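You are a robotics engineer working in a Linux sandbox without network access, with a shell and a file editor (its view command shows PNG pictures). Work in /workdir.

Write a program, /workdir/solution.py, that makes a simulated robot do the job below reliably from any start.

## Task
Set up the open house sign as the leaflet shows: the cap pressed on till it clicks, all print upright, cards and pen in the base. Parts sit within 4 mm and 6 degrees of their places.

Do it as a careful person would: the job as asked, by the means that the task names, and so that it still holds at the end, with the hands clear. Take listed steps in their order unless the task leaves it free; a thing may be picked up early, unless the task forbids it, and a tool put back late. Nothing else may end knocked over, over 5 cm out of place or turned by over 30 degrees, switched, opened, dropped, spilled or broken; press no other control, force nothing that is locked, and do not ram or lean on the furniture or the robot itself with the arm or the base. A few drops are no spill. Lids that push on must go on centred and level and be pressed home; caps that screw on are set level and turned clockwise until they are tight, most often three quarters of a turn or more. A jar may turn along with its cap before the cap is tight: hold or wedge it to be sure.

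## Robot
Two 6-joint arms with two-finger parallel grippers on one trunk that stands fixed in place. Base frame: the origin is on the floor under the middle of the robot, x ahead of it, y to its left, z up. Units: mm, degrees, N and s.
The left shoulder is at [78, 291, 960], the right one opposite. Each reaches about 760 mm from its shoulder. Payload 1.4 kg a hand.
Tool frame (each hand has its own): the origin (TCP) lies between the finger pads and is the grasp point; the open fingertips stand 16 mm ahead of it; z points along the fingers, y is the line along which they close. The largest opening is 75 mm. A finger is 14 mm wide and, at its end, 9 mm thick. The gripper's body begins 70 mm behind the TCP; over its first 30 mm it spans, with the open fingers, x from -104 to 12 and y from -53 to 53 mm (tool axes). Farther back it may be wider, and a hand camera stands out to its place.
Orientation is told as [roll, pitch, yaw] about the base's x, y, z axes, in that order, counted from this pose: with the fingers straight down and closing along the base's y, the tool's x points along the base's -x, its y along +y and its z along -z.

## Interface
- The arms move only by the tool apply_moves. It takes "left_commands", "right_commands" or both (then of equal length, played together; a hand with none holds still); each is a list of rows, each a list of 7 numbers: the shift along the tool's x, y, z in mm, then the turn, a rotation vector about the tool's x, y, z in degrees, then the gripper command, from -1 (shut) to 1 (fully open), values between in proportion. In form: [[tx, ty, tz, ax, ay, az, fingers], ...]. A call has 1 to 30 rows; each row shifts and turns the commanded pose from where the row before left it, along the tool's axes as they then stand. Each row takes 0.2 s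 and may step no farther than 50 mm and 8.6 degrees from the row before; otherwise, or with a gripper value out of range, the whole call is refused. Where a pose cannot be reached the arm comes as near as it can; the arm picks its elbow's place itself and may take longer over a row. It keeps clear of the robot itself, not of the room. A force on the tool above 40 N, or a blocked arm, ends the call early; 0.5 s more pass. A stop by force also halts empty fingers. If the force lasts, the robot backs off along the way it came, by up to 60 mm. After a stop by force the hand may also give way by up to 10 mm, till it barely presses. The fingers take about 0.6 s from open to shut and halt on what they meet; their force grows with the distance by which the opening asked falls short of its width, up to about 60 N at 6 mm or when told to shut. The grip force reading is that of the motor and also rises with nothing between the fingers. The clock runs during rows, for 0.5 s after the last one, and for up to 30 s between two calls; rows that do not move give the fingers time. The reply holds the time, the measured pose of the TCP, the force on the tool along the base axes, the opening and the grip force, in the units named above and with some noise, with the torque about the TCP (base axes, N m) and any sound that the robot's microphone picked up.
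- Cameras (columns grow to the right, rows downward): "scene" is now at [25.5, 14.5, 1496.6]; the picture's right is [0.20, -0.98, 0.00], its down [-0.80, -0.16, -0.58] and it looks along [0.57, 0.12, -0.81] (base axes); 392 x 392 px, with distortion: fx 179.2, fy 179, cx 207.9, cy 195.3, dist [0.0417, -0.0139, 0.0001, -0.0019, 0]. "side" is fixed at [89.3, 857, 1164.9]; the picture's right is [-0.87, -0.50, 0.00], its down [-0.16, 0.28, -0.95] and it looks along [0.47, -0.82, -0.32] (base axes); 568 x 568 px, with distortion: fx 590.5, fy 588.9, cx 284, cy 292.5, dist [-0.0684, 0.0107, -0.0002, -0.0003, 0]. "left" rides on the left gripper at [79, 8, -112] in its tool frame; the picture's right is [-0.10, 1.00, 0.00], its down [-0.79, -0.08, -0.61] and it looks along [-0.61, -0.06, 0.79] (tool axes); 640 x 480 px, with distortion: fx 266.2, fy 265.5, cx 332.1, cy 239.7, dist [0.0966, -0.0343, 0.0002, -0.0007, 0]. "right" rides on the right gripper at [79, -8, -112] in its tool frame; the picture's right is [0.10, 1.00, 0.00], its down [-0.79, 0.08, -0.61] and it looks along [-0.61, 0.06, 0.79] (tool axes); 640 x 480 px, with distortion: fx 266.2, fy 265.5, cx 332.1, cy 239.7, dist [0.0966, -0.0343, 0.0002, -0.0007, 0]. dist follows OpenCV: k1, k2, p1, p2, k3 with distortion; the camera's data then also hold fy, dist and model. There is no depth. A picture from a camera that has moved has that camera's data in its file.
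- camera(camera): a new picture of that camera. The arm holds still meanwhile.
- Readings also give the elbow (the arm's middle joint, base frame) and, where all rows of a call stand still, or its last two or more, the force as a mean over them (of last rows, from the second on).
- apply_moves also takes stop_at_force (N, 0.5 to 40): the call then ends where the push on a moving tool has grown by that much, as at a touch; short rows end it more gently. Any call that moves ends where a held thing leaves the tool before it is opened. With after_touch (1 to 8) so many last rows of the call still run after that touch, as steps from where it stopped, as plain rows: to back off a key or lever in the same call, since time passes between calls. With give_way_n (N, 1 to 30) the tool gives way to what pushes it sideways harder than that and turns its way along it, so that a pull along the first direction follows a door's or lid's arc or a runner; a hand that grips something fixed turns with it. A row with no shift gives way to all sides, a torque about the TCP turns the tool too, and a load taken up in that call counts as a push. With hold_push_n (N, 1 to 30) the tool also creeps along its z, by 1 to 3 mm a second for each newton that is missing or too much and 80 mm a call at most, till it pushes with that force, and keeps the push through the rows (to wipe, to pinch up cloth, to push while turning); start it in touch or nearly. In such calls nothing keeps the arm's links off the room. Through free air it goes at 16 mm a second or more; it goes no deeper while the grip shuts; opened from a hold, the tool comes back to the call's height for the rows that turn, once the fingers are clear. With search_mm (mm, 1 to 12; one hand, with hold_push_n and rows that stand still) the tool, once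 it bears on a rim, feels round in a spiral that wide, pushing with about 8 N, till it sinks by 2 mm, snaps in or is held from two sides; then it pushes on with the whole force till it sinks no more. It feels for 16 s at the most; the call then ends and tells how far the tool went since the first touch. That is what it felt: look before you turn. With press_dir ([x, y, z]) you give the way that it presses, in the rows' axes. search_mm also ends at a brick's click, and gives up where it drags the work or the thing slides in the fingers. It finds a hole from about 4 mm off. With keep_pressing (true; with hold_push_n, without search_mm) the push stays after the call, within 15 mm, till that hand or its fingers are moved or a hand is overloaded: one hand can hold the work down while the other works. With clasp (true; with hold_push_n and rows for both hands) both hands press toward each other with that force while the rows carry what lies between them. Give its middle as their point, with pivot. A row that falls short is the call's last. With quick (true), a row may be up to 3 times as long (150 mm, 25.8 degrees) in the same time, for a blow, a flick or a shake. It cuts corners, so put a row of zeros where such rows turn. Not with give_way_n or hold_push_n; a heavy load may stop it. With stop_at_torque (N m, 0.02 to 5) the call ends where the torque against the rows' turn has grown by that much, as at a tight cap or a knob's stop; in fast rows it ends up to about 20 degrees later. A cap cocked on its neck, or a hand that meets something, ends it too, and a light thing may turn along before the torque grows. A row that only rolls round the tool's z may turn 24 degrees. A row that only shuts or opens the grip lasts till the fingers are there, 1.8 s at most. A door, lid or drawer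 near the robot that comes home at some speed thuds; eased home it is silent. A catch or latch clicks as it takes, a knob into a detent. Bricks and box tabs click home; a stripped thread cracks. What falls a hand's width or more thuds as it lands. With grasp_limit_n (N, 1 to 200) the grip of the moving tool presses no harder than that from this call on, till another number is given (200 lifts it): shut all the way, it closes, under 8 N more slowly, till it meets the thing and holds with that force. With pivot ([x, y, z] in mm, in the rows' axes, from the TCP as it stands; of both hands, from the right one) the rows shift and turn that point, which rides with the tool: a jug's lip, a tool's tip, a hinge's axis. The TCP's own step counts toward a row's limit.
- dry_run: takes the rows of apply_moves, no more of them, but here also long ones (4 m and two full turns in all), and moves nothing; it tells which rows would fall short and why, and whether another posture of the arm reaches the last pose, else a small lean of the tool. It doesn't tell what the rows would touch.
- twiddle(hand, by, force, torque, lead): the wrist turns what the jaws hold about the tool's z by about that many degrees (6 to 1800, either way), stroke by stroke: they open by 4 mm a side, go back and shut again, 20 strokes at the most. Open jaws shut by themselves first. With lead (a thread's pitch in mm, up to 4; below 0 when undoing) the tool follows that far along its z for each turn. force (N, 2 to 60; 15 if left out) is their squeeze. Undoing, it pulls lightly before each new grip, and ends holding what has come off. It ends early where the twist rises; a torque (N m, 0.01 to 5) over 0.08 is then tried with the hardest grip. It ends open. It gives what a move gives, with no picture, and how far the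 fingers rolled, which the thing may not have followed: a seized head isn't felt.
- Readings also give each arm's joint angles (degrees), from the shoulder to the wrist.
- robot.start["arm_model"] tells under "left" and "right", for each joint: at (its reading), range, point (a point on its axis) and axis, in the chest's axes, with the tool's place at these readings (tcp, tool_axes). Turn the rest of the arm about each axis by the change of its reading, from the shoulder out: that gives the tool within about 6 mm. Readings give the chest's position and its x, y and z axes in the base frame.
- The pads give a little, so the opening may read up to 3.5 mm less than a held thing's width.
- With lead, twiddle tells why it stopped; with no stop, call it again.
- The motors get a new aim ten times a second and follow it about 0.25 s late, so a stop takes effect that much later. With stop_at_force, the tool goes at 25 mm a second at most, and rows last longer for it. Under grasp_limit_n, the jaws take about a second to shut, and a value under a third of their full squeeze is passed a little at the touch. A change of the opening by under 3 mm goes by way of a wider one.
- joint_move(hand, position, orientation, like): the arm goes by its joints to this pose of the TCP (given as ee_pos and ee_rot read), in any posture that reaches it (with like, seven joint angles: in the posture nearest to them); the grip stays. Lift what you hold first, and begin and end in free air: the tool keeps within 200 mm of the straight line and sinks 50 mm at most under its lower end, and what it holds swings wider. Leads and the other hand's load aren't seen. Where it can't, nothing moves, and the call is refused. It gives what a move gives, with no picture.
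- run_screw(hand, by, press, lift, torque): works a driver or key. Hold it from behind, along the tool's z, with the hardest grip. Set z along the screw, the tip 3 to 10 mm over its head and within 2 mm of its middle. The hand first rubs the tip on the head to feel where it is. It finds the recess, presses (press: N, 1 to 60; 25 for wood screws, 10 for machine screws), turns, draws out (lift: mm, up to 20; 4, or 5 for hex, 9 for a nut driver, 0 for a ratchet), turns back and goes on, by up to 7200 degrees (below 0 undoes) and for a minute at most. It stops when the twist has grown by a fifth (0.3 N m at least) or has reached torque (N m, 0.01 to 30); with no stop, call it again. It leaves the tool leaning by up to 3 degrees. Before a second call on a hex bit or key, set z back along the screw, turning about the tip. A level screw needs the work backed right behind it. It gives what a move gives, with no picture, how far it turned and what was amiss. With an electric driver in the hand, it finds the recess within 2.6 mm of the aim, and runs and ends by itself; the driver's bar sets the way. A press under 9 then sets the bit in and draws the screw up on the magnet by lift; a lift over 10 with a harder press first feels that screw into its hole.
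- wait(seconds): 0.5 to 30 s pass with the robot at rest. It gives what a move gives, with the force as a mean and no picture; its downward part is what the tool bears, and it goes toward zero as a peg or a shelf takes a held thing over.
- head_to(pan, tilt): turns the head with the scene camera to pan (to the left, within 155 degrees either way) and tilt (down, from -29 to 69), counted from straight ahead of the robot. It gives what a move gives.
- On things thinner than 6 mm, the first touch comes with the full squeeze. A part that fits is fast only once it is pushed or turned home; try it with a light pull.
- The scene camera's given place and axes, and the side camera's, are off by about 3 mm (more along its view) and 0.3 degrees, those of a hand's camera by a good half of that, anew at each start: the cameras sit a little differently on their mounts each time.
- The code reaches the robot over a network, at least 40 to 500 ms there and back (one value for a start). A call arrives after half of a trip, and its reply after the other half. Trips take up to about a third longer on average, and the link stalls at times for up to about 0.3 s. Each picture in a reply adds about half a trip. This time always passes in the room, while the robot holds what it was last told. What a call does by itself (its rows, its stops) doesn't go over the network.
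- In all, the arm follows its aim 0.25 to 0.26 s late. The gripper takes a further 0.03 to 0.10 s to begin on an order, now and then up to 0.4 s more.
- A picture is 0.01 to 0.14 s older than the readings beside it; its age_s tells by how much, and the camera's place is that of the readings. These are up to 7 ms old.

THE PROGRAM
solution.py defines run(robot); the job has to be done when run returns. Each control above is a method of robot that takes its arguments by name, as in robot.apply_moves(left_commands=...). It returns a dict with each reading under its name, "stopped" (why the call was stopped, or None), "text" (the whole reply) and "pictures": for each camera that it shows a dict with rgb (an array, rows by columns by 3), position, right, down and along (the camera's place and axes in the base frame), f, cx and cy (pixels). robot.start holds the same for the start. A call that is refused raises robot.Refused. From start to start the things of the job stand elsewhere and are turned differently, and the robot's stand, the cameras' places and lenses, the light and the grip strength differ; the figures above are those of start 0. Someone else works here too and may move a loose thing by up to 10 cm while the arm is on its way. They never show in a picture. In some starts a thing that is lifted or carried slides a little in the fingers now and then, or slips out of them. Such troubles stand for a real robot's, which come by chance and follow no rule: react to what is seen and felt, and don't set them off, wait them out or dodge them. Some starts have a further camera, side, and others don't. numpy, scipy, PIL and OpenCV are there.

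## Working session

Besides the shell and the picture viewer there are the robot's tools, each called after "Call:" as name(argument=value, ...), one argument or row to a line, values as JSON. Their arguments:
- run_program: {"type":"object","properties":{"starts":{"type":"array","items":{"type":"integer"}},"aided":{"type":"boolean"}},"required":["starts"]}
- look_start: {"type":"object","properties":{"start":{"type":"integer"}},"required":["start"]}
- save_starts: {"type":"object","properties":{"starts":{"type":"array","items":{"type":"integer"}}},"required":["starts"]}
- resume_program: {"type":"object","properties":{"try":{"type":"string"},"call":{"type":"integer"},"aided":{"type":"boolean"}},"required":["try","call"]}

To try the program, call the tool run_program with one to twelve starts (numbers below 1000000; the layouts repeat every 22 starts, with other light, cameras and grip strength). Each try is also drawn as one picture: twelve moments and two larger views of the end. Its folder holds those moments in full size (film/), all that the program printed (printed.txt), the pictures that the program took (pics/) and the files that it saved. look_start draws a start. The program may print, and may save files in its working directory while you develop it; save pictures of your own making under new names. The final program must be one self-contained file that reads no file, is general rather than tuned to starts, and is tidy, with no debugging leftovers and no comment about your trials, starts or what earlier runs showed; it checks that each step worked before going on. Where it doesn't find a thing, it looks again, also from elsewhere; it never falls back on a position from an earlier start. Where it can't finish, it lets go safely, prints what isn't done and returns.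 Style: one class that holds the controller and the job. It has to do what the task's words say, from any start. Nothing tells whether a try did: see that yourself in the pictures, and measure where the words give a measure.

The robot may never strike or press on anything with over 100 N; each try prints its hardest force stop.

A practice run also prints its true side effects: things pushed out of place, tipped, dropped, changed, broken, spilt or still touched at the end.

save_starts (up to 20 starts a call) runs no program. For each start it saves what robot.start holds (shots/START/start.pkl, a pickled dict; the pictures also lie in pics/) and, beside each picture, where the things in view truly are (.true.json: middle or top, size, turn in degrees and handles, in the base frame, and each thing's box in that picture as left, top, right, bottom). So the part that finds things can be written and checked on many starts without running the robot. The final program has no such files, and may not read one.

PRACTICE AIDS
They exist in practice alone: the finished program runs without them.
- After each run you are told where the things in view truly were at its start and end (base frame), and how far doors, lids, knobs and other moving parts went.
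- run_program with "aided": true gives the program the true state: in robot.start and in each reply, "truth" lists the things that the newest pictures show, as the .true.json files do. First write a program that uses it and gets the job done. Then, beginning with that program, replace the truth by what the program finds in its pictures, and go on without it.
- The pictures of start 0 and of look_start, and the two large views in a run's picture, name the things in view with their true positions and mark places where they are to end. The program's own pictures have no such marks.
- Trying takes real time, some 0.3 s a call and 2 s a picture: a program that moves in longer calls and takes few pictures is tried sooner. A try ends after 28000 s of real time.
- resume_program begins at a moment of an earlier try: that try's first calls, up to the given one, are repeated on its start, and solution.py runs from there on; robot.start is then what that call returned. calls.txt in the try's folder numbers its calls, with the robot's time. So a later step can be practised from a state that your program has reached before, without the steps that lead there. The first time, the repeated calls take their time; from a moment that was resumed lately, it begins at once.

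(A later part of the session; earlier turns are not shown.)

```bash
cd /workdir; cat src/h_run.py dev/dbg.py dev/sol_resume.py; cat tools/l.sh tools/m.py tools/data.py tools/plan2.py tools/plan_all.py; ls runs
```

```text
    # ------------------------------------------------------------ finding things

    def survey(self):
        """Pictures of the whole table from above, by each free hand in turn."""
        pictures = []
        for hand, spots in (('left', ((360, 180), (560, 180), (560, 450), (360, 480))),
                            ('right', ((360, -170), (560, -130), (540, 110), (370, 110)))):
            if not self.load_of(hand):
                self.park(OTHER[hand])
                for x, y in spots:
                    if self.overlook(hand, np.array([x, y, TABLE]), -X * (x - 120) / 2):
                        pictures.append(self.look(hand))
        return pictures

    def look_over(self, point, hands):
        """A picture of the table round a point, from a new side, by the first of the hands that gets there."""
        for hand in hands:
            if not self.load_of(hand):
                if np.linalg.norm(self.tool(OTHER[hand])[:2, 3] - point[:2]) < 280:
                    self.park(OTHER[hand])
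                slant = unit(SHOULDER[hand] * (1, 1, 0) - point * (1, 1, 0)) * 150
                if self.overlook(hand, np.r_[point[:2], TABLE], carry(turn(Z, self.rng.uniform(-60, 60)), slant)):
                    return [self.look(hand)]
        return []

    def find(self, name, pictures, rests):
        """Searches for a thing, and adds pictures from elsewhere till one match stands out."""
        for attempt in range(7):
            if pictures:
                self.prepare(pictures, name, *STANDS.get(name, ())[:1])
                match, rival = self.search(name, pictures, rests)
                if match.score > max(FOUND * (1.4 - .2 * min(attempt, 3)), 1.4 * rival.score):
                    return self.accept(name, match, pictures)
            if not pictures or attempt == 3:
                pictures += self.survey()
            else:
                point = carry((match, rival)[attempt % 4 == 1].pose, SHAPES[name].centre)
                pictures += self.look_over(point, HANDS[::1 if (point[1] > 0) == (attempt % 4 != 2) else -1])
        raise Setback('the %s is not to be found' % name)

    def find_everything(self):
        self.start_filter()
        self.read(self.robot.head_to(pan=12, tilt=52))
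        pictures = self.survey()
        for hand in HANDS:
            for _ in range(4):
                if self.calibrate(hand, [picture for picture in pictures if picture['camera'] == hand]):
                    break
                pictures += self.look_over(self.pose['base'][:3, 3] if self.pose else np.array([480., 140, 0]), [hand])
            else:
                raise Setback('the base is not to be found')
        for hand in HANDS:
            self.park(hand)
        pictures.append(self.look('scene'))
        for name in list(AS_LAID_OUT)[1:]:
            self.find(name, pictures, [AS_LAID_OUT[name]])
        self.prepare(pictures)
        self.keep_out, self.clutter = SURROUNDINGS, clutter_boxes(pictures)
        self.mark_area()


def run(robot):
    SignSetter(robot).find_everything()
import sys,pickle,time,os
sys.path.insert(0,'/workdir/dev')
from core import *
import core
np.set_printoptions(precision=1,suppress=True,linewidth=200)
NAMES={'sign base':('base',[0,0,19]),'sign post':('post',[0,0,127.5]),'sign arm':('arm',[82.5,-6,23]),'post cap':('cap',[0,0,18]),'sign panel':('panel',[0,0,69]),'open house strip':('strip',[0,0,21]),'business card pack':('cards',[0,0,25.5]),'pen':('pen',[0,0,67])}
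def yaw(M): return np.degrees(np.arctan2(M[1,0],M[0,0]))
def overlay(s,p,lens=None,sc=1):
    im=cv2.resize(p['rgb'][...,::-1],None,fx=sc,fy=sc,interpolation=cv2.INTER_CUBIC).copy()
    lens=s.lens(p) if lens is None else lens
    for n,M in s.things().items():
        if not len(SHAPES[n].edges): continue
        e=edge_samples(p,lens,SHAPES[n],M,s.blinds(n))
        if not len(e.pixels): continue
        o,c=edge_offsets(p,e,1.5)
        for u,g in zip(e.pixels,(c>0)&(abs(o)<.7)):
            x,y=np.rint((u+.5)*sc-.5).astype(int); im[y,x]=(0,255,0) if g else (255,0,255)
            if sc>1: im[y:y+2,x:x+2]=im[y,x]
    return im[::-1,::-1] if p['camera']!='scene' else im
class Link:
    def __init__(s,r,log): s.r=r;s.n=0;s.log=log;s.start=r.start;s.Refused=getattr(r,'Refused',Exception);s.truth={};s.t=0;s.take(r.start)
    def take(s,x):
        for t in x.get('truth') or []:
            if t['name'] in NAMES: s.truth[NAMES[t['name']][0]]=dict(t,n=s.n)
        s.t=x.get('time_s',s.t)
    def __getattr__(s,k):
        f=getattr(s.r,k)
        def g(**kw):
            s.n+=1;x=f(**kw);s.take(x)
            odd=[l for l in x['text'].split('\n') if 'allow a turn' not in l and not l.split(':')[0].startswith(('left_','right_','time_s','chest','head pan','truth')) and l.strip()] if k!='camera' else []
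            if odd or x.get('stopped'): s.log('REPLY',k,x.get('stopped'),[l[:200] for l in odd[:3]],x.get('heard'))
            return x
        return g
class Debug(SignSetter):
    def __init__(s,robot):
        s.file=open('log.txt','w');s.t0=time.time();s.cpu=time.process_time();os.makedirs('ov',exist_ok=True);s.robot=None
        super().__init__(Link(robot,s.log))
    def log(s,*a):
        print('[%d]'%(s.robot.n if s.robot else 0),*a,file=s.file,flush=True)
    def snapshot(s): return {k:v for k,v in s.__dict__.items() if k not in('robot','file','t0','cpu','before','cameras')}|{'cameras':{c:{k:(v if k!='rgb' else np.broadcast_to(np.uint8(0),v.shape)[...,:0]) for k,v in p.items() if k not in('light','colour','distance','maps','known','burnt','solids')} for c,p in s.cameras.items()}}
    def save(s,tag): pickle.dump(s.snapshot(),open('state_%s_%d.pkl'%(tag,s.robot.n),'wb'));s.log('SAVED',tag)
    def load(s,path): s.__dict__.update(pickle.load(open(path,'rb')));s.robot.n=int(path[:-4].split('_')[-1])
    def retrail(s): s.trail={hand: np.array([[0, -.2, -.2, 0, 0, 0]] * 2) for hand in HANDS}
    def versus(s,n):
        t=s.robot.truth.get(n)
        if not t or n not in s.pose or t['n']<s.robot.n: return ''
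        c=[v[1] for v in NAMES.values() if v[0]==n][0];M=s.where(n)
        return str(carry(M,c)-t['centre'])
    def true_rel(s,n):
        T=s.robot.truth
        if n not in T or 'base' not in T: return ''
        B=true_pose(T['base'])[1];c=[v[1] for v in NAMES.values() if v[0]==n][0];M=np.eye(4);k=n
        while k!='base': M=JOINS[k].seat@M;k=JOINS[k].on
        return 'TRUE %s yaw %d tilt %s'%(carry(inverse(B),T[n]['centre'])-carry(M,c),T[n]['yaw']-T['base']['yaw'],T[n]['tilt'])
    def snap(s,camera):
        s.before=pickle.dumps(s.snapshot_light());p=super().snap(camera)
        pickle.dump((s.before,{k:v for k,v in p.items() if k not in('light','colour','distance','rgb','burnt')}),open('ov/%03d.pkl'%s.robot.n,'wb'))
        cv2.imwrite('ov/%03d_raw.png'%s.robot.n,p['rgb'][...,::-1]);return p
    def snapshot_light(s): return {k:v for k,v in s.snapshot().items() if k not in('before','reply')}
    def look(s,camera,*last):
        p=super().look(camera,*last)
        s.log('look',camera,' '.join('%s %.2f%s'%(n,q,s.versus(n)) for n,q in p['quality'].items() if n in last),'~',' '.join('%s %.2f'%(n[:3],q) for n,q in p['quality'].items() if q and n not in last))
        if len(last)==2 and last[1] in s.held_by:
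            j=JOINS[last[1]];a,c=s.offset(last[1],j.let_go);s.log('   offset %.1f'%a,c,np.degrees(twist_of(inverse(s.where(j.on)@j.let_go)@s.where(last[1]))[3:]),'doubt %.2f'%size_of(s.doubt(last[1],j.on,carry(s.where(last[1]),j.mouth))))
        cv2.imwrite('ov/%03d.png'%s.robot.n,overlay(s,p,sc=2));return p
    def note_find(s,name,c):
        s.log('find',name,' '.join('%.2f(%d,%d,%d)'%(x.score,*carry(x.pose,SHAPES[name].centre)[:2],yaw(x.pose)) for x in sorted(c,key=lambda x:-x.score)[:8]))
    def settle(s,hand,goal,point,tol,away):
        n=s.robot.n;super().settle(hand,goal,point,tol,away)
        if s.robot.n>n: s.log('settle',hand,s.robot.n-n,'miss',s.miss(hand,goal,point,tol)[0])
    def note_push(s,name,force):
        h=s.held_by[name];j=JOINS[name];a,c=s.offset(name,j.let_go)
        s.log('push',name,'F',force,'along %.1f'%a,c,np.degrees(twist_of(inverse(s.where(j.on)@j.let_go)@s.where(name))[3:]),'lag',s.lag(h))
    def take(s,name,hand,grasp):
        s.log('TAKE',name,hand,grasp);super().take(name,hand,grasp)
        s.log('in hand',twist_of(inverse(GRASPS[name].grip[grasp])@inverse(s.pose[name]))/spread(1,1),'width',s.width[hand],'lag',s.lag(hand));s.save('took_'+name)
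    def lay(s,name,pose):
        s.log('LAY',name,pose[:3,3],round(yaw(pose)));super().lay(name,pose)
    def insert(s,name):
        s.log('INSERT',name);super().insert(name);j=JOINS[name]
        s.log('inserted',name,s.true_rel(name),twist_of(inverse(s.where(j.on)@j.seat)@s.where(name))/spread(1,1))
    def watch(s,hand,name,other,point,others):
        super().watch(hand,name,other,point,others);s.log('watch',hand,'from',(s.tool(hand)@s.cameras[hand]['mount'])[:3,3]-point,'doubt %.2f'%size_of(s.doubt(name,other,point)))
    def grip(s,hand,opening,**k):
        super().grip(hand,opening,**k);s.log('grip',hand,opening,'->',s.width[hand],s.reply[hand+'_grasp_force'])
    def end(s): s.log('END real %.0f cpu %.0f sim %.0f'%(time.time()-s.t0,time.process_time()-s.cpu,s.robot.t))
def true_pose(t):
    n,c=NAMES[t['name']];M=turn(Z,float(t['yaw']))@AS_LAID_OUT[n]
    return n,shift(np.r_[(t['centre']-carry(M,c))[:2],TABLE])@M
def place_by_truth(s,truth):
    for t in truth:
        if t['name'] in NAMES:
            n,M=true_pose(t)
            s.put(n,M,spread((8,8,.8),(1.5,1.5,2)) if n in STANDS else spread((8,8,.2),(.05,.05,2)))
            if n in STANDS: s.pose[STANDS[n][0]]=M@STANDS[n][1]
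import sys,traceback; sys.path.insert(0,'/workdir/dev')
from dbg import *
def run(robot):
    s=Debug(robot)
    try:
        s.load('/workdir/runs/015_start1/state_done_cap_140.pkl')
        for n in JOINS:
            if n not in s.sign: s.bring(n); s.save('done_'+n)
    except Exception: s.log(traceback.format_exc())
    finally: s.end()
#!/bin/sh
# l.sh run [pattern to drop]
grep -v "find \|SAVED\|^ *\^\|^ *~" /workdir/runs/$1/log.txt | sed 's/ ~.*//' | grep -v "look [a-z]* *$" | grep -v "${2:-zzzz}" | cut -c1-170
import sys,cv2,numpy as np
# m.py cols width files...
cols=int(sys.argv[1]);w=int(sys.argv[2]);t=[]
for f in sys.argv[3:]:
    im=cv2.imread(f)
    if '_raw' in f and im.shape[1]==640: im=im[::-1,::-1]
    im=cv2.resize(im,(w,w*3//4),interpolation=cv2.INTER_AREA if im.shape[1]>w else cv2.INTER_CUBIC);cv2.putText(im,f.split('/')[-1][:-4],(4,18),0,.6,(0,255,255),2);t.append(im)
while len(t)%cols: t.append(t[0]*0)
cv2.imwrite('view/a.png',np.vstack([np.hstack(t[i:i+cols]) for i in range(0,len(t),cols)]))
import os; os.environ['OMP_NUM_THREADS']='1'
import sys,glob; sys.path.insert(0,'/workdir/dev')
from dbg import *
RUNS=['runs/021_start14']+sorted(glob.glob('runs/022_start*'))
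class Off(SignSetter):
    def __init__(s,run):
        n=int(run.split('start')[1]);st=pickle.load(open('shots/0/start.pkl','rb'))
        super().__init__(Record(start=st));s.pictures=[];s.lines=[]
        for f in sorted(glob.glob(run+'/ov/*.pkl'))[2:]:
            b,p=pickle.load(open(f,'rb'));p['rgb']=cv2.imread(f[:-4]+'_raw.png')[...,::-1].copy()
            r=p['readings']
            if isinstance(r,tuple): p['readings']=[(h,r[0][h],r[1][h],r[2][h]) for h in HANDS]
            p['id']=f[-7:-4];s.pictures.append(develop(p))
        for r in s.pictures[-1]['readings']: s.adopt(*r)
        s.truth=pickle.load(open(run+'/truth.pkl','rb'))
    def note_find(s,name,c):
        s.lines.append('%-7s '%name+' '.join('%.2f(%d,%d,%d)'%(x.score,*carry(x.pose,SHAPES[name].centre)[:2],yaw(x.pose)) for x in sorted(c,key=lambda x:-x.score)[:6]))
import sys;sys.path.insert(0,'/workdir/tools')
from plan_all import *
B={0:(558,112,-75),1:(447,206,17),2:(394,176,-6),5:(549,135,-38),6:(536,36,-51),9:(543,58,-40),11:(445,180,-54),12:(486,34,-55),13:(543,216,-31),14:(437,167,-64),18:(506,107,-38),19:(514,136,-11),20:(472,174,-49),10:(457,150,-133)}
for n in map(int,sys.argv[1:]):
    s=make(n);x,y,a=B[n];s.pose['base']=shift((x,y,TABLE))@turn(Z,float(a));out=''
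    for name,j in JOINS.items():
        t=time.time();th=s.things();starts=s.picking(name,th);ends={h:c.min(0) for h,c in s.joining(name,th).items()};txt=''
        try:
          for k in range(4):
            h,g,m=s.first_move(name,starts,ends);txt+=h[0]+str(g)
            if m is None: break
            if m[1] is None:
                txt+='T';s.pose[name]=m[0];starts=s.picking(name,s.things())
            else:
                txt+='H';starts={k:np.full(len(GRASPS[name].grip),np.inf) for k in HANDS};starts[OTHER[h]][m[1]]=0
        except Setback as e: txt+='FAIL'
        out+=' %s %s (%.0fs)'%(name,txt,time.time()-t)
        s.pose[name]=s.pose[j.on]@j.seat
    print(n,out,flush=True)
import sys;sys.path.insert(0,'/workdir/dev')
from dbg import *
import json,glob
class R: pass
def truth(n):
    out={}
    for k in (n,n+22):
        for f in glob.glob(f'/workdir/shots/{k}/pics/*.true.json'):
            d=json.load(open(f))
            for t in (d if isinstance(d,list) else d.get('things',d)): out.setdefault(t['name'],t)
        if len([1 for x in out if x in NAMES])==8: break
    return out
def make(n):
    r=R();r.start=pickle.load(open(f'/workdir/shots/{n}/start.pkl','rb'));s=SignSetter(r)
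    for h in HANDS: s.aim[h]=s.q[h]
    p=develop(dict(r.start['pictures']['scene'],camera='scene'));p['mount']=frame(np.array(p['position']),p['along'],p['right'])
    s.find('leaflet',[s.prepare_search(p)],[AS_LAID_OUT['leaflet']])
    for h in HANDS: s.aim[h]=s.q[h]=PARKED
    place_by_truth(s,truth(n).values())
    s.mark_area()
    return s
if __name__=='__main__':
  for n in map(int,sys.argv[1:]):
    s=make(n);t=time.time();rec=[];s.note_outlook=lambda *a: rec.append(a)
    c0=s.outlook(s.pose['base']);best=(c0,s.pose['base'],list(rec))
    C=s.free_places('base',[UPRIGHT],120,s.things(),(-150,-30))
    for b in C:
        rec.clear();c=s.outlook(b,best[0])
        if c<best[0]: best=(c,b,list(rec))
    b=s.pose['base']
    print(n,'leaflet' in s.pose,'at',b[:2,3].round(),round(yaw(b)),'%.0f'%c0,'->',best[1][:2,3].round(),round(yaw(best[1])),'%.0f'%best[0],len(C),' '.join('%s %s%.1f'%(a[:3],'' if d<p else 'H',min(d,p)) for a,d,p in best[2]),'%.0fs'%(time.time()-t),flush=True)
003_start15
004_start15
005_start15
006_start18
006_start9
007_start10
008_start10
009_start0
010_start0
011_start0
012_start0
013_start0
013_start1
013_start14
013_start2
013_start5
013_start9
014_start1
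015_start1
016_start1
017_start1
017_start12
017_start4
018_start12
019_start1
020_start14
020_start2
021_start14
022_start100
022_start101
022_start102
022_start103
022_start104
022_start105
022_start106
022_start107
022_start108
022_start109
022_start110
022_start111
```

View /workdir/start0/pics/000_side.png

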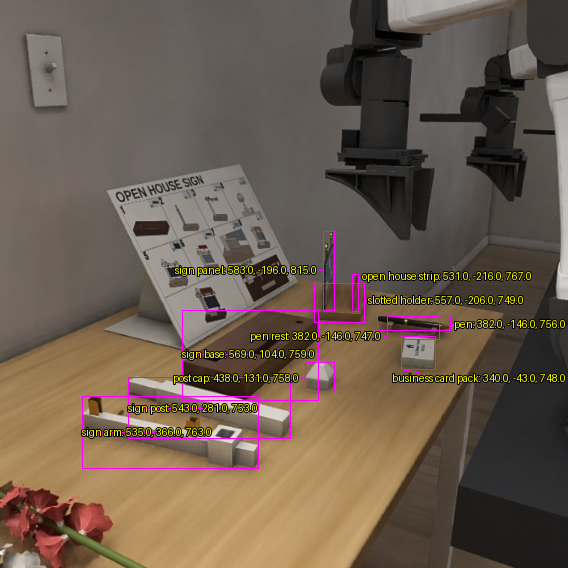

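```bash
cd /workdir; ls runs/019_start1 runs/019_start1/film | head -60; cat tools/fall.sh tools/fnd.py; sh tools/l.sh 019_start1 | head -120
```

```text
runs/019_start1:
calls.txt
film
film.png
log.txt
ov
pics
printed.txt
solution.py
state_done_cards_354.pkl
state_done_panel_177.pkl
state_done_pen_394.pkl
state_done_strip_223.pkl
state_took_cards_236.pkl
state_took_cards_264.pkl
state_took_cards_283.pkl
state_took_pen_365.pkl
state_took_strip_190.pkl

runs/019_start1/film:
00_290s.png
01_323s.png
02_341s.png
03_382s.png
04_428s.png
05_479s.png
06_506s.png
07_563s.png
08_634s.png
09_704s.png
10_743s.png
11_815s.png
(python3 tools/fnd.py 14,100,101,102,103,104,105 > /tmp/f1 2>&1 & python3 tools/fnd.py 106,107,108,109,110,111 > /tmp/f2 2>&1; wait); cat /tmp/f1 /tmp/f2
import sys; sys.path.insert(0,'tools')
from data import *
class F(Off):
    def note_track(s,n,Q): s.q_[n]=s.q_.get(n,'')+' '+''.join('.' if q==0 else str(min(9,int(q*10))) for q in Q)
for run in [r for r in RUNS if len(sys.argv)<2 or r.split('start')[1] in sys.argv[1].split(',')]:
    s=F(run);s.q_={};s.sc={};t=time.time()
    ok=[int(s.calibrate(c,[p for p in s.pictures if p['camera']==c])) for c in HANDS];s.track(s.pictures[-1],'base');out=[run[9:],ok,s.q_['b']]
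    for n,r in list(AS_LAID_OUT.items())[1:]:
        s.prepare(s.pictures,n,*STANDS.get(n,())[:1]);m,v=s.search(n,s.pictures,[r]);s.accept(n,m,s.pictures)
        out.append('%s %d/%d'%(n[:3],100*m.score,100*v.score)+('' if m.score>max(.28,1.4*v.score) else '?'))
    for t_ in s.truth.values():
        n,M=true_pose(t_)
        M=s.pose['base']@inverse(true_pose(s.truth['base'])[1])@M if n!='base' else M;d,a=apart(s.pose[n],M,SHAPES[n].centre);a=min(a%90,-a%90) if n=='cap' else a
        if d>8 or a>3: out.append('BAD %s %.0f %.0f'%(n,d,a))
    s.prepare(s.pictures);s.keep_out,s.clutter=SURROUNDINGS,clutter_boxes(s.pictures);s.mark_area()
    print(*out,'%.0fs'%(time.time()-t),[np.r_[a[:2],b].astype(int).tolist() for a,b in s.clutter],flush=True)
    pickle.dump({k:v for k,v in s.__dict__.items() if k not in('pictures','robot','cameras')},open(run+'/found.pkl','wb'))
[150] INSERT panel
[153] look right panel 0.72[-2.4  0.3  4.2]
[156] watch left from [-122.2   45.5  132.4] doubt 0.63
[157] look left arm 0.68[-3.5 -0.9  3.5] panel 0.78[-1.7 -1.2  1.9]
[157]    offset 39.9 [ 2.1 -0.1 -0.4] [-1.5 -1.3  0.5] doubt 0.78
[160] watch left from [-100.9  150.1   91.2] doubt 0.96
[161] look left arm 0.73[-3.  -0.1  0.6] panel 0.91[-2.9  0.3  1.2]
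[161]    offset 22.3 [-0.1 -0.4 -1.6] [ 1.2  0.8 -0.2] doubt 0.37
[163] look right arm 0.72[-3.8 -0.2  1.8] panel 0.77[-3.8  0.3  2.4]
[163]    offset 21.3 [0.5 0.3 0.9] [ 0.4 -0.2 -0.3] doubt 0.52
[164] look left arm 0.84[-3.6 -0.8  0.4] panel 0.65[-3.8  1.6  2.1]
[164]    offset 20.7 [0.4 0.4 1.4] [ 0.7  0.8 -0.7] doubt 0.37
[165] settle right 1 miss [-0.3 -0.1 -0.1 -0.  -0.6  0.5]
[166] look right arm 0.76[-3.4 -0.4  2.5] panel 0.87[-3.9  1.2  1.9]
[166]    offset 19.1 [-0.1  0.1  0.5] [-1.5 -0.4 -0.8] doubt 0.48
[167] look left arm 0.71[-3.1  0.4  0.8] panel 0.67[-2.6  1.3  1.5]
[167]    offset 19.1 [-0.2  0.1  0.4] [ 0.3  0.3 -0.4] doubt 0.37
[168] push panel F -1 along 14.0 [-0.6  0.   0. ] [-0.9 -0.7 -0.7] lag [ 0.4  1.  -0.4  0.   1.  -1.1]
[169] push panel F -1 along 7.6 [-1.6 -0.2 -0.9] [-2.1 -0.3 -2. ] lag [ 0.4  0.9 -0.1 -2.4  0.7  0.6]
[170] push panel F -1 along 3.5 [-0.6 -0.1 -0.4] [-2.9 -0.4 -3.3] lag [ 0.5  0.9  0.  -2.3  0.9  0.5]
[171] push panel F -1 along -0.9 [ 0.8 -0.2 -0.7] [ 1.7 -0.7 -0.9] lag [-0.1  0.6  0.6 -1.  -0.8  0.5]
[172] look right arm 0.69[-1.2 -1.   0.5] panel 0.81[-1.7 -0.2  0.7]
[172]    offset 1.9 [-0.9 -0.5 -1.9] [ 1.5 -0.9 -1.7] doubt 0.35
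[173] look left arm 0.62[-2.3 -0.1  0.4] panel 0.71[-2.4  0.4  0.7]
[173]    offset 1.9 [-0.7 -0.5 -2. ] [ 1.4 -1.  -1.5] doubt 0.24
[174] grip right 40 -> 40.0 0.1
[176] look right panel 0.81[-2.1  0.2  2.1]
[177] look left panel 0.88[-2.   0.1  2. ]
[177] inserted panel TRUE [ 0.9  5.1 -7.1] yaw 0 tilt 2 [ 0.   2.6 -2.8  0.5  0.1  0.3]
[177] TAKE strip left 19
[183] look left strip 0.89[-2.4 -1.1  0.2]
[185] look left strip 0.88[-2.3 -0.7  0.3]
[187] look left strip 0.72[-2.4 -0.1  0.3]
[188] grip left 0 -> 2.6 53.1
[190] look left strip 0.87[-3.3 -0.8  0.5]
[190] in hand [ 1.8 -0.6  0.2 -0.5  1.  -0.6] width 2.6 lag [ 0.3 -2.8 -0.7  0.9  0.6  0.6]
[190] INSERT strip
[193] look left strip 0.73[-4.9 -0.2  3.6]
[195] watch right from [ -70.9 -155.1  125.1] doubt 5.20
[196] look right arm 0.93[-2.2  0.2  0.6] strip 0.89[-1.4  0.1  0.7]
[196]    offset 40.1 [ 1.4 -1.7  0. ] [0.1 0.  0.9] doubt 0.42
[198] look left arm 0.85[-2.1  0.1  0.7] strip 0.61[-1.3  0.   0.7]
[198]    offset 28.1 [1.5 0.7 0. ] [ 0.3 -0.1  0.3] doubt 0.44
[199] look right arm 0.94[-2.2  0.1  0.7] strip 0.85[-1.3 -0.1  0.7]
[199]    offset 28.1 [1.4 0.6 0. ] [ 0.2 -0.1  0.2] doubt 0.32
[204] settle left 5 miss [-0.9 -0.7  0.1 -0.1 -0.  -0.1]
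[205] look left arm 0.72[-2.2 -0.   0.6] strip 0.76[-1.8 -1.   0.2]
[205]    offset 24.7 [1.1 1.  0. ] [0.3 0.  0. ] doubt 0.33
[206] look right arm 0.93[-2.2 -0.1  0.6] strip 0.77[-1.8 -1.   0.1]
[206]    offset 24.6 [1.2 1.1 0. ] [ 0.3 -0.   0. ] doubt 0.28
[211] settle left 5 miss [-0.5 -0.4  0.1  0.  -0.1  0.2]
[212] look left arm 0.85[-2.2 -0.   0.6] strip 0.75[-2.1  0.   1.3]
[212]    offset 24.7 [0.5 0.  0. ] [-0.2  0.2 -0.1] doubt 0.29
[213] look right arm 0.91[-2.2  0.   0.6] strip 0.84[-2.2  0.1  1.3]
[213]    offset 24.7 [0.4 0.1 0. ] [-0.1  0.2 -0.1] doubt 0.25
[214] push strip F -1 along 16.6 [ 0.9 -0.3  0. ] [0.4 1.2 0. ] lag [-0.4  0.3  0.6 -0.7 -1.   0.6]
[215] push strip F -1 along 10.9 [ 1.6 -0.3  0. ] [0.9 1.9 0.1] lag [-0.4  0.6  0.7 -0.8 -1.1  0.5]
[216] push strip F -1 along 1.8 [ 1. -0.  0.] [0.1 0.8 0.2] lag [-0.4 -2.2  1.3 -1.4 -1.1  0.4]
[217] push strip F -1 along -0.3 [ 1.7 -0.7  0. ] [0.2 1.  0.2] lag [-0.4  0.6  1.1 -1.3 -1.   0.4]
[218] look left arm 0.00[-2.2 -0.5  1.3] strip 0.00[-2.  -0.7  0.1]
[218]    offset 0.0 [0.9 0.1 0. ] [-0.1  0.8  0.1] doubt 3.65
[219] look right arm 0.88[-2.2 -0.5  1.1] strip 1.00[-2.1 -0.7 -0.2]
[219]    offset -0.1 [0.7 0.2 0. ] [0.1 0.9 0.1] doubt 0.47
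[220] grip left 20 -> 19.5 0.0
[222] look left strip 0.82[-2.8 -0.2  0.1]
[223] look right strip 1.00[-2.  -0.1 -0.2]
[223] inserted strip TRUE [ 4.4  2.5 -3. ] yaw 0 tilt 2 [ 1.   0.4 -0.5  0.3  0.2 -0.1]
[223] TAKE cards right 17
[226] look right cards 0.95[-4.8  0.7 -0.3]
[228] look right cards 0.79[-4.6  0.5 -0.3]
[230] look right cards 0.83[-4.5  0.7 -0.3]
[233] settle right 3 miss [ 0.5 -0.5  0.6 -0.   0.1 -0.2]
[234] grip right 0 -> 49.6 52.9
[236] look right cards 0.95[-3.9  0.5 -0.3]
[236] in hand [-0.3 -0.3 -1.7 -0.   0.1  0.6] width 49.6 lag [ 0.2 -1.8 -1.7  0.7 -0.9  0.8]
[239] look right cards 0.95[-1.9 -2.3 -0.1]
[239] TAKE cards left 72
[242] look left cards 0.86[-2.2 -2.9 -0.6]
[243] look right cards 0.74[-2.3 -3.  -0.3]
[245] look left cards 0.73[-2.3 -2.6 -0.6]
[246] look right cards 0.68[-2.3 -2.7 -0.6]
[248] look left cards 0.70[-1.7 -2.4 -1.2]
[260] settle left 12 miss [ 1.1  1.  -1.   0.5 -0.5 -0.1]
[261] grip left 0 -> 15.0 53.0
[262] grip right 75.0 -> 75.0 0.1
[264] look left cards 0.89[-3.4 -1.6 -1.3]
[264] in hand [-6.4 -0.2  6.6 -0.   2.7 -0.3] width 14.9 lag [ 0.4  0.6  0.2 -0.7 -1.1  0.7]
[267] look left cards 0.94[-2.9  0.1  0.3]
[267] TAKE cards right 24
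[270] look right cards 0.89[-3.4  0.1  0.2]
[271] look left cards 0.94[-3.2  0.4  0.3]
[273] look right cards 0.92[-2.7  0.4  0.4]
[274] look left cards 0.99[-2.7  0.4  0.4]
[276] look right cards 0.88[-2.2  0.6  0.3]
[279] settle right 3 miss [-0.9 -0.4 -0.1 -0.1 -0.3 -0. ]
[280] grip right 0 -> 15.3 52.7
[281] grip left 32.0 -> 31.9 0.0
[283] look right cards 0.92[-2.4  0.2  0. ]
[283] in hand [ 2.2 -0.4  0.3  0.2  1.8 -0.1] width 15.2 lag [ 0.4  1.3 -0.8 -2.  -1.   0.7]
[283] INSERT cards
[287] look right cards 0.90[-2.1  0.8  0.7]
[288] watch left from [-153.8  149.9  155.7] doubt 0.83
[289] look left base 0.89[-2.4  0.2  0.1] cards 0.85[-3.   1.3  1.4]
[289]    offset 23.2 [-5.4  3.6  0. ] [-0.3  3.9  1.8] doubt 0.44
[291] look right base 0.76[-2.3 -0.   0.1] cards 0.92[-3.3  0.4  0.7]
[291]    offset 9.5 [-2.1  0.4  0. ] [-0.2  0.4 -0. ] doubt 0.43
[292] look left base 0.89[-2.3 -0.   0.1] cards 0.67[-3.3  0.2  0.8]
[292]    offset 9.5 [-2.2  0.2  0. ] [-0.2  0.4 -0.2] doubt 0.36
[299] settle right 7 miss [ 1.3 -0.  -0.3  0.2  0.1 -0. ]
[300] look right base 0.81[-2.3  0.   0.1] cards 0.78[-2.7  1.2  1. ]
[300]    offset 9.7 [-1.5 -0.2  0. ] [-0.6 -0.1  0.1] doubt 0.36
[301] look left base 0.86[-2.2 -0.   0.1] cards 0.92[-2.5 -0.6  0.6]
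[301]    offset 9.3 [-1.7 -2.2  0. ] [-1.  -0.2 -1.2] doubt 1.12
[302] settle right 1 miss [ 0.2  0.3 -0.6  0.3  0.3  0.2]
[303] look right base 0.69[-2.2 -0.   0.1] cards 0.93[-2.9 -1.1  0.5]
[303]    offset 11.2 [-0.3  0.3  0. ] [-0.4 -0.5 -0.6] doubt 0.36
[304] look left base 0.91[-2.2 -0.1  0.1] cards 0.96[-2.7 -1.   0.4]
[304]    offset 11.1 [-0.1  0.4  0. ] [-0.4 -0.5 -0.5] doubt 0.30
[305] push cards F -1 along 7.2 [2.  2.1 0. ] [-0.7 -0.6  0.4] lag [ 0.1  1.5  0.7 -2.  -0.9 -0.7]
[306] push cards F -1 along 7.3 [3.2 4.  0. ] [-0.5 -0.9  0.5] lag [ 0.   2.6  0.7 -1.4 -0.9 -0.8]
```

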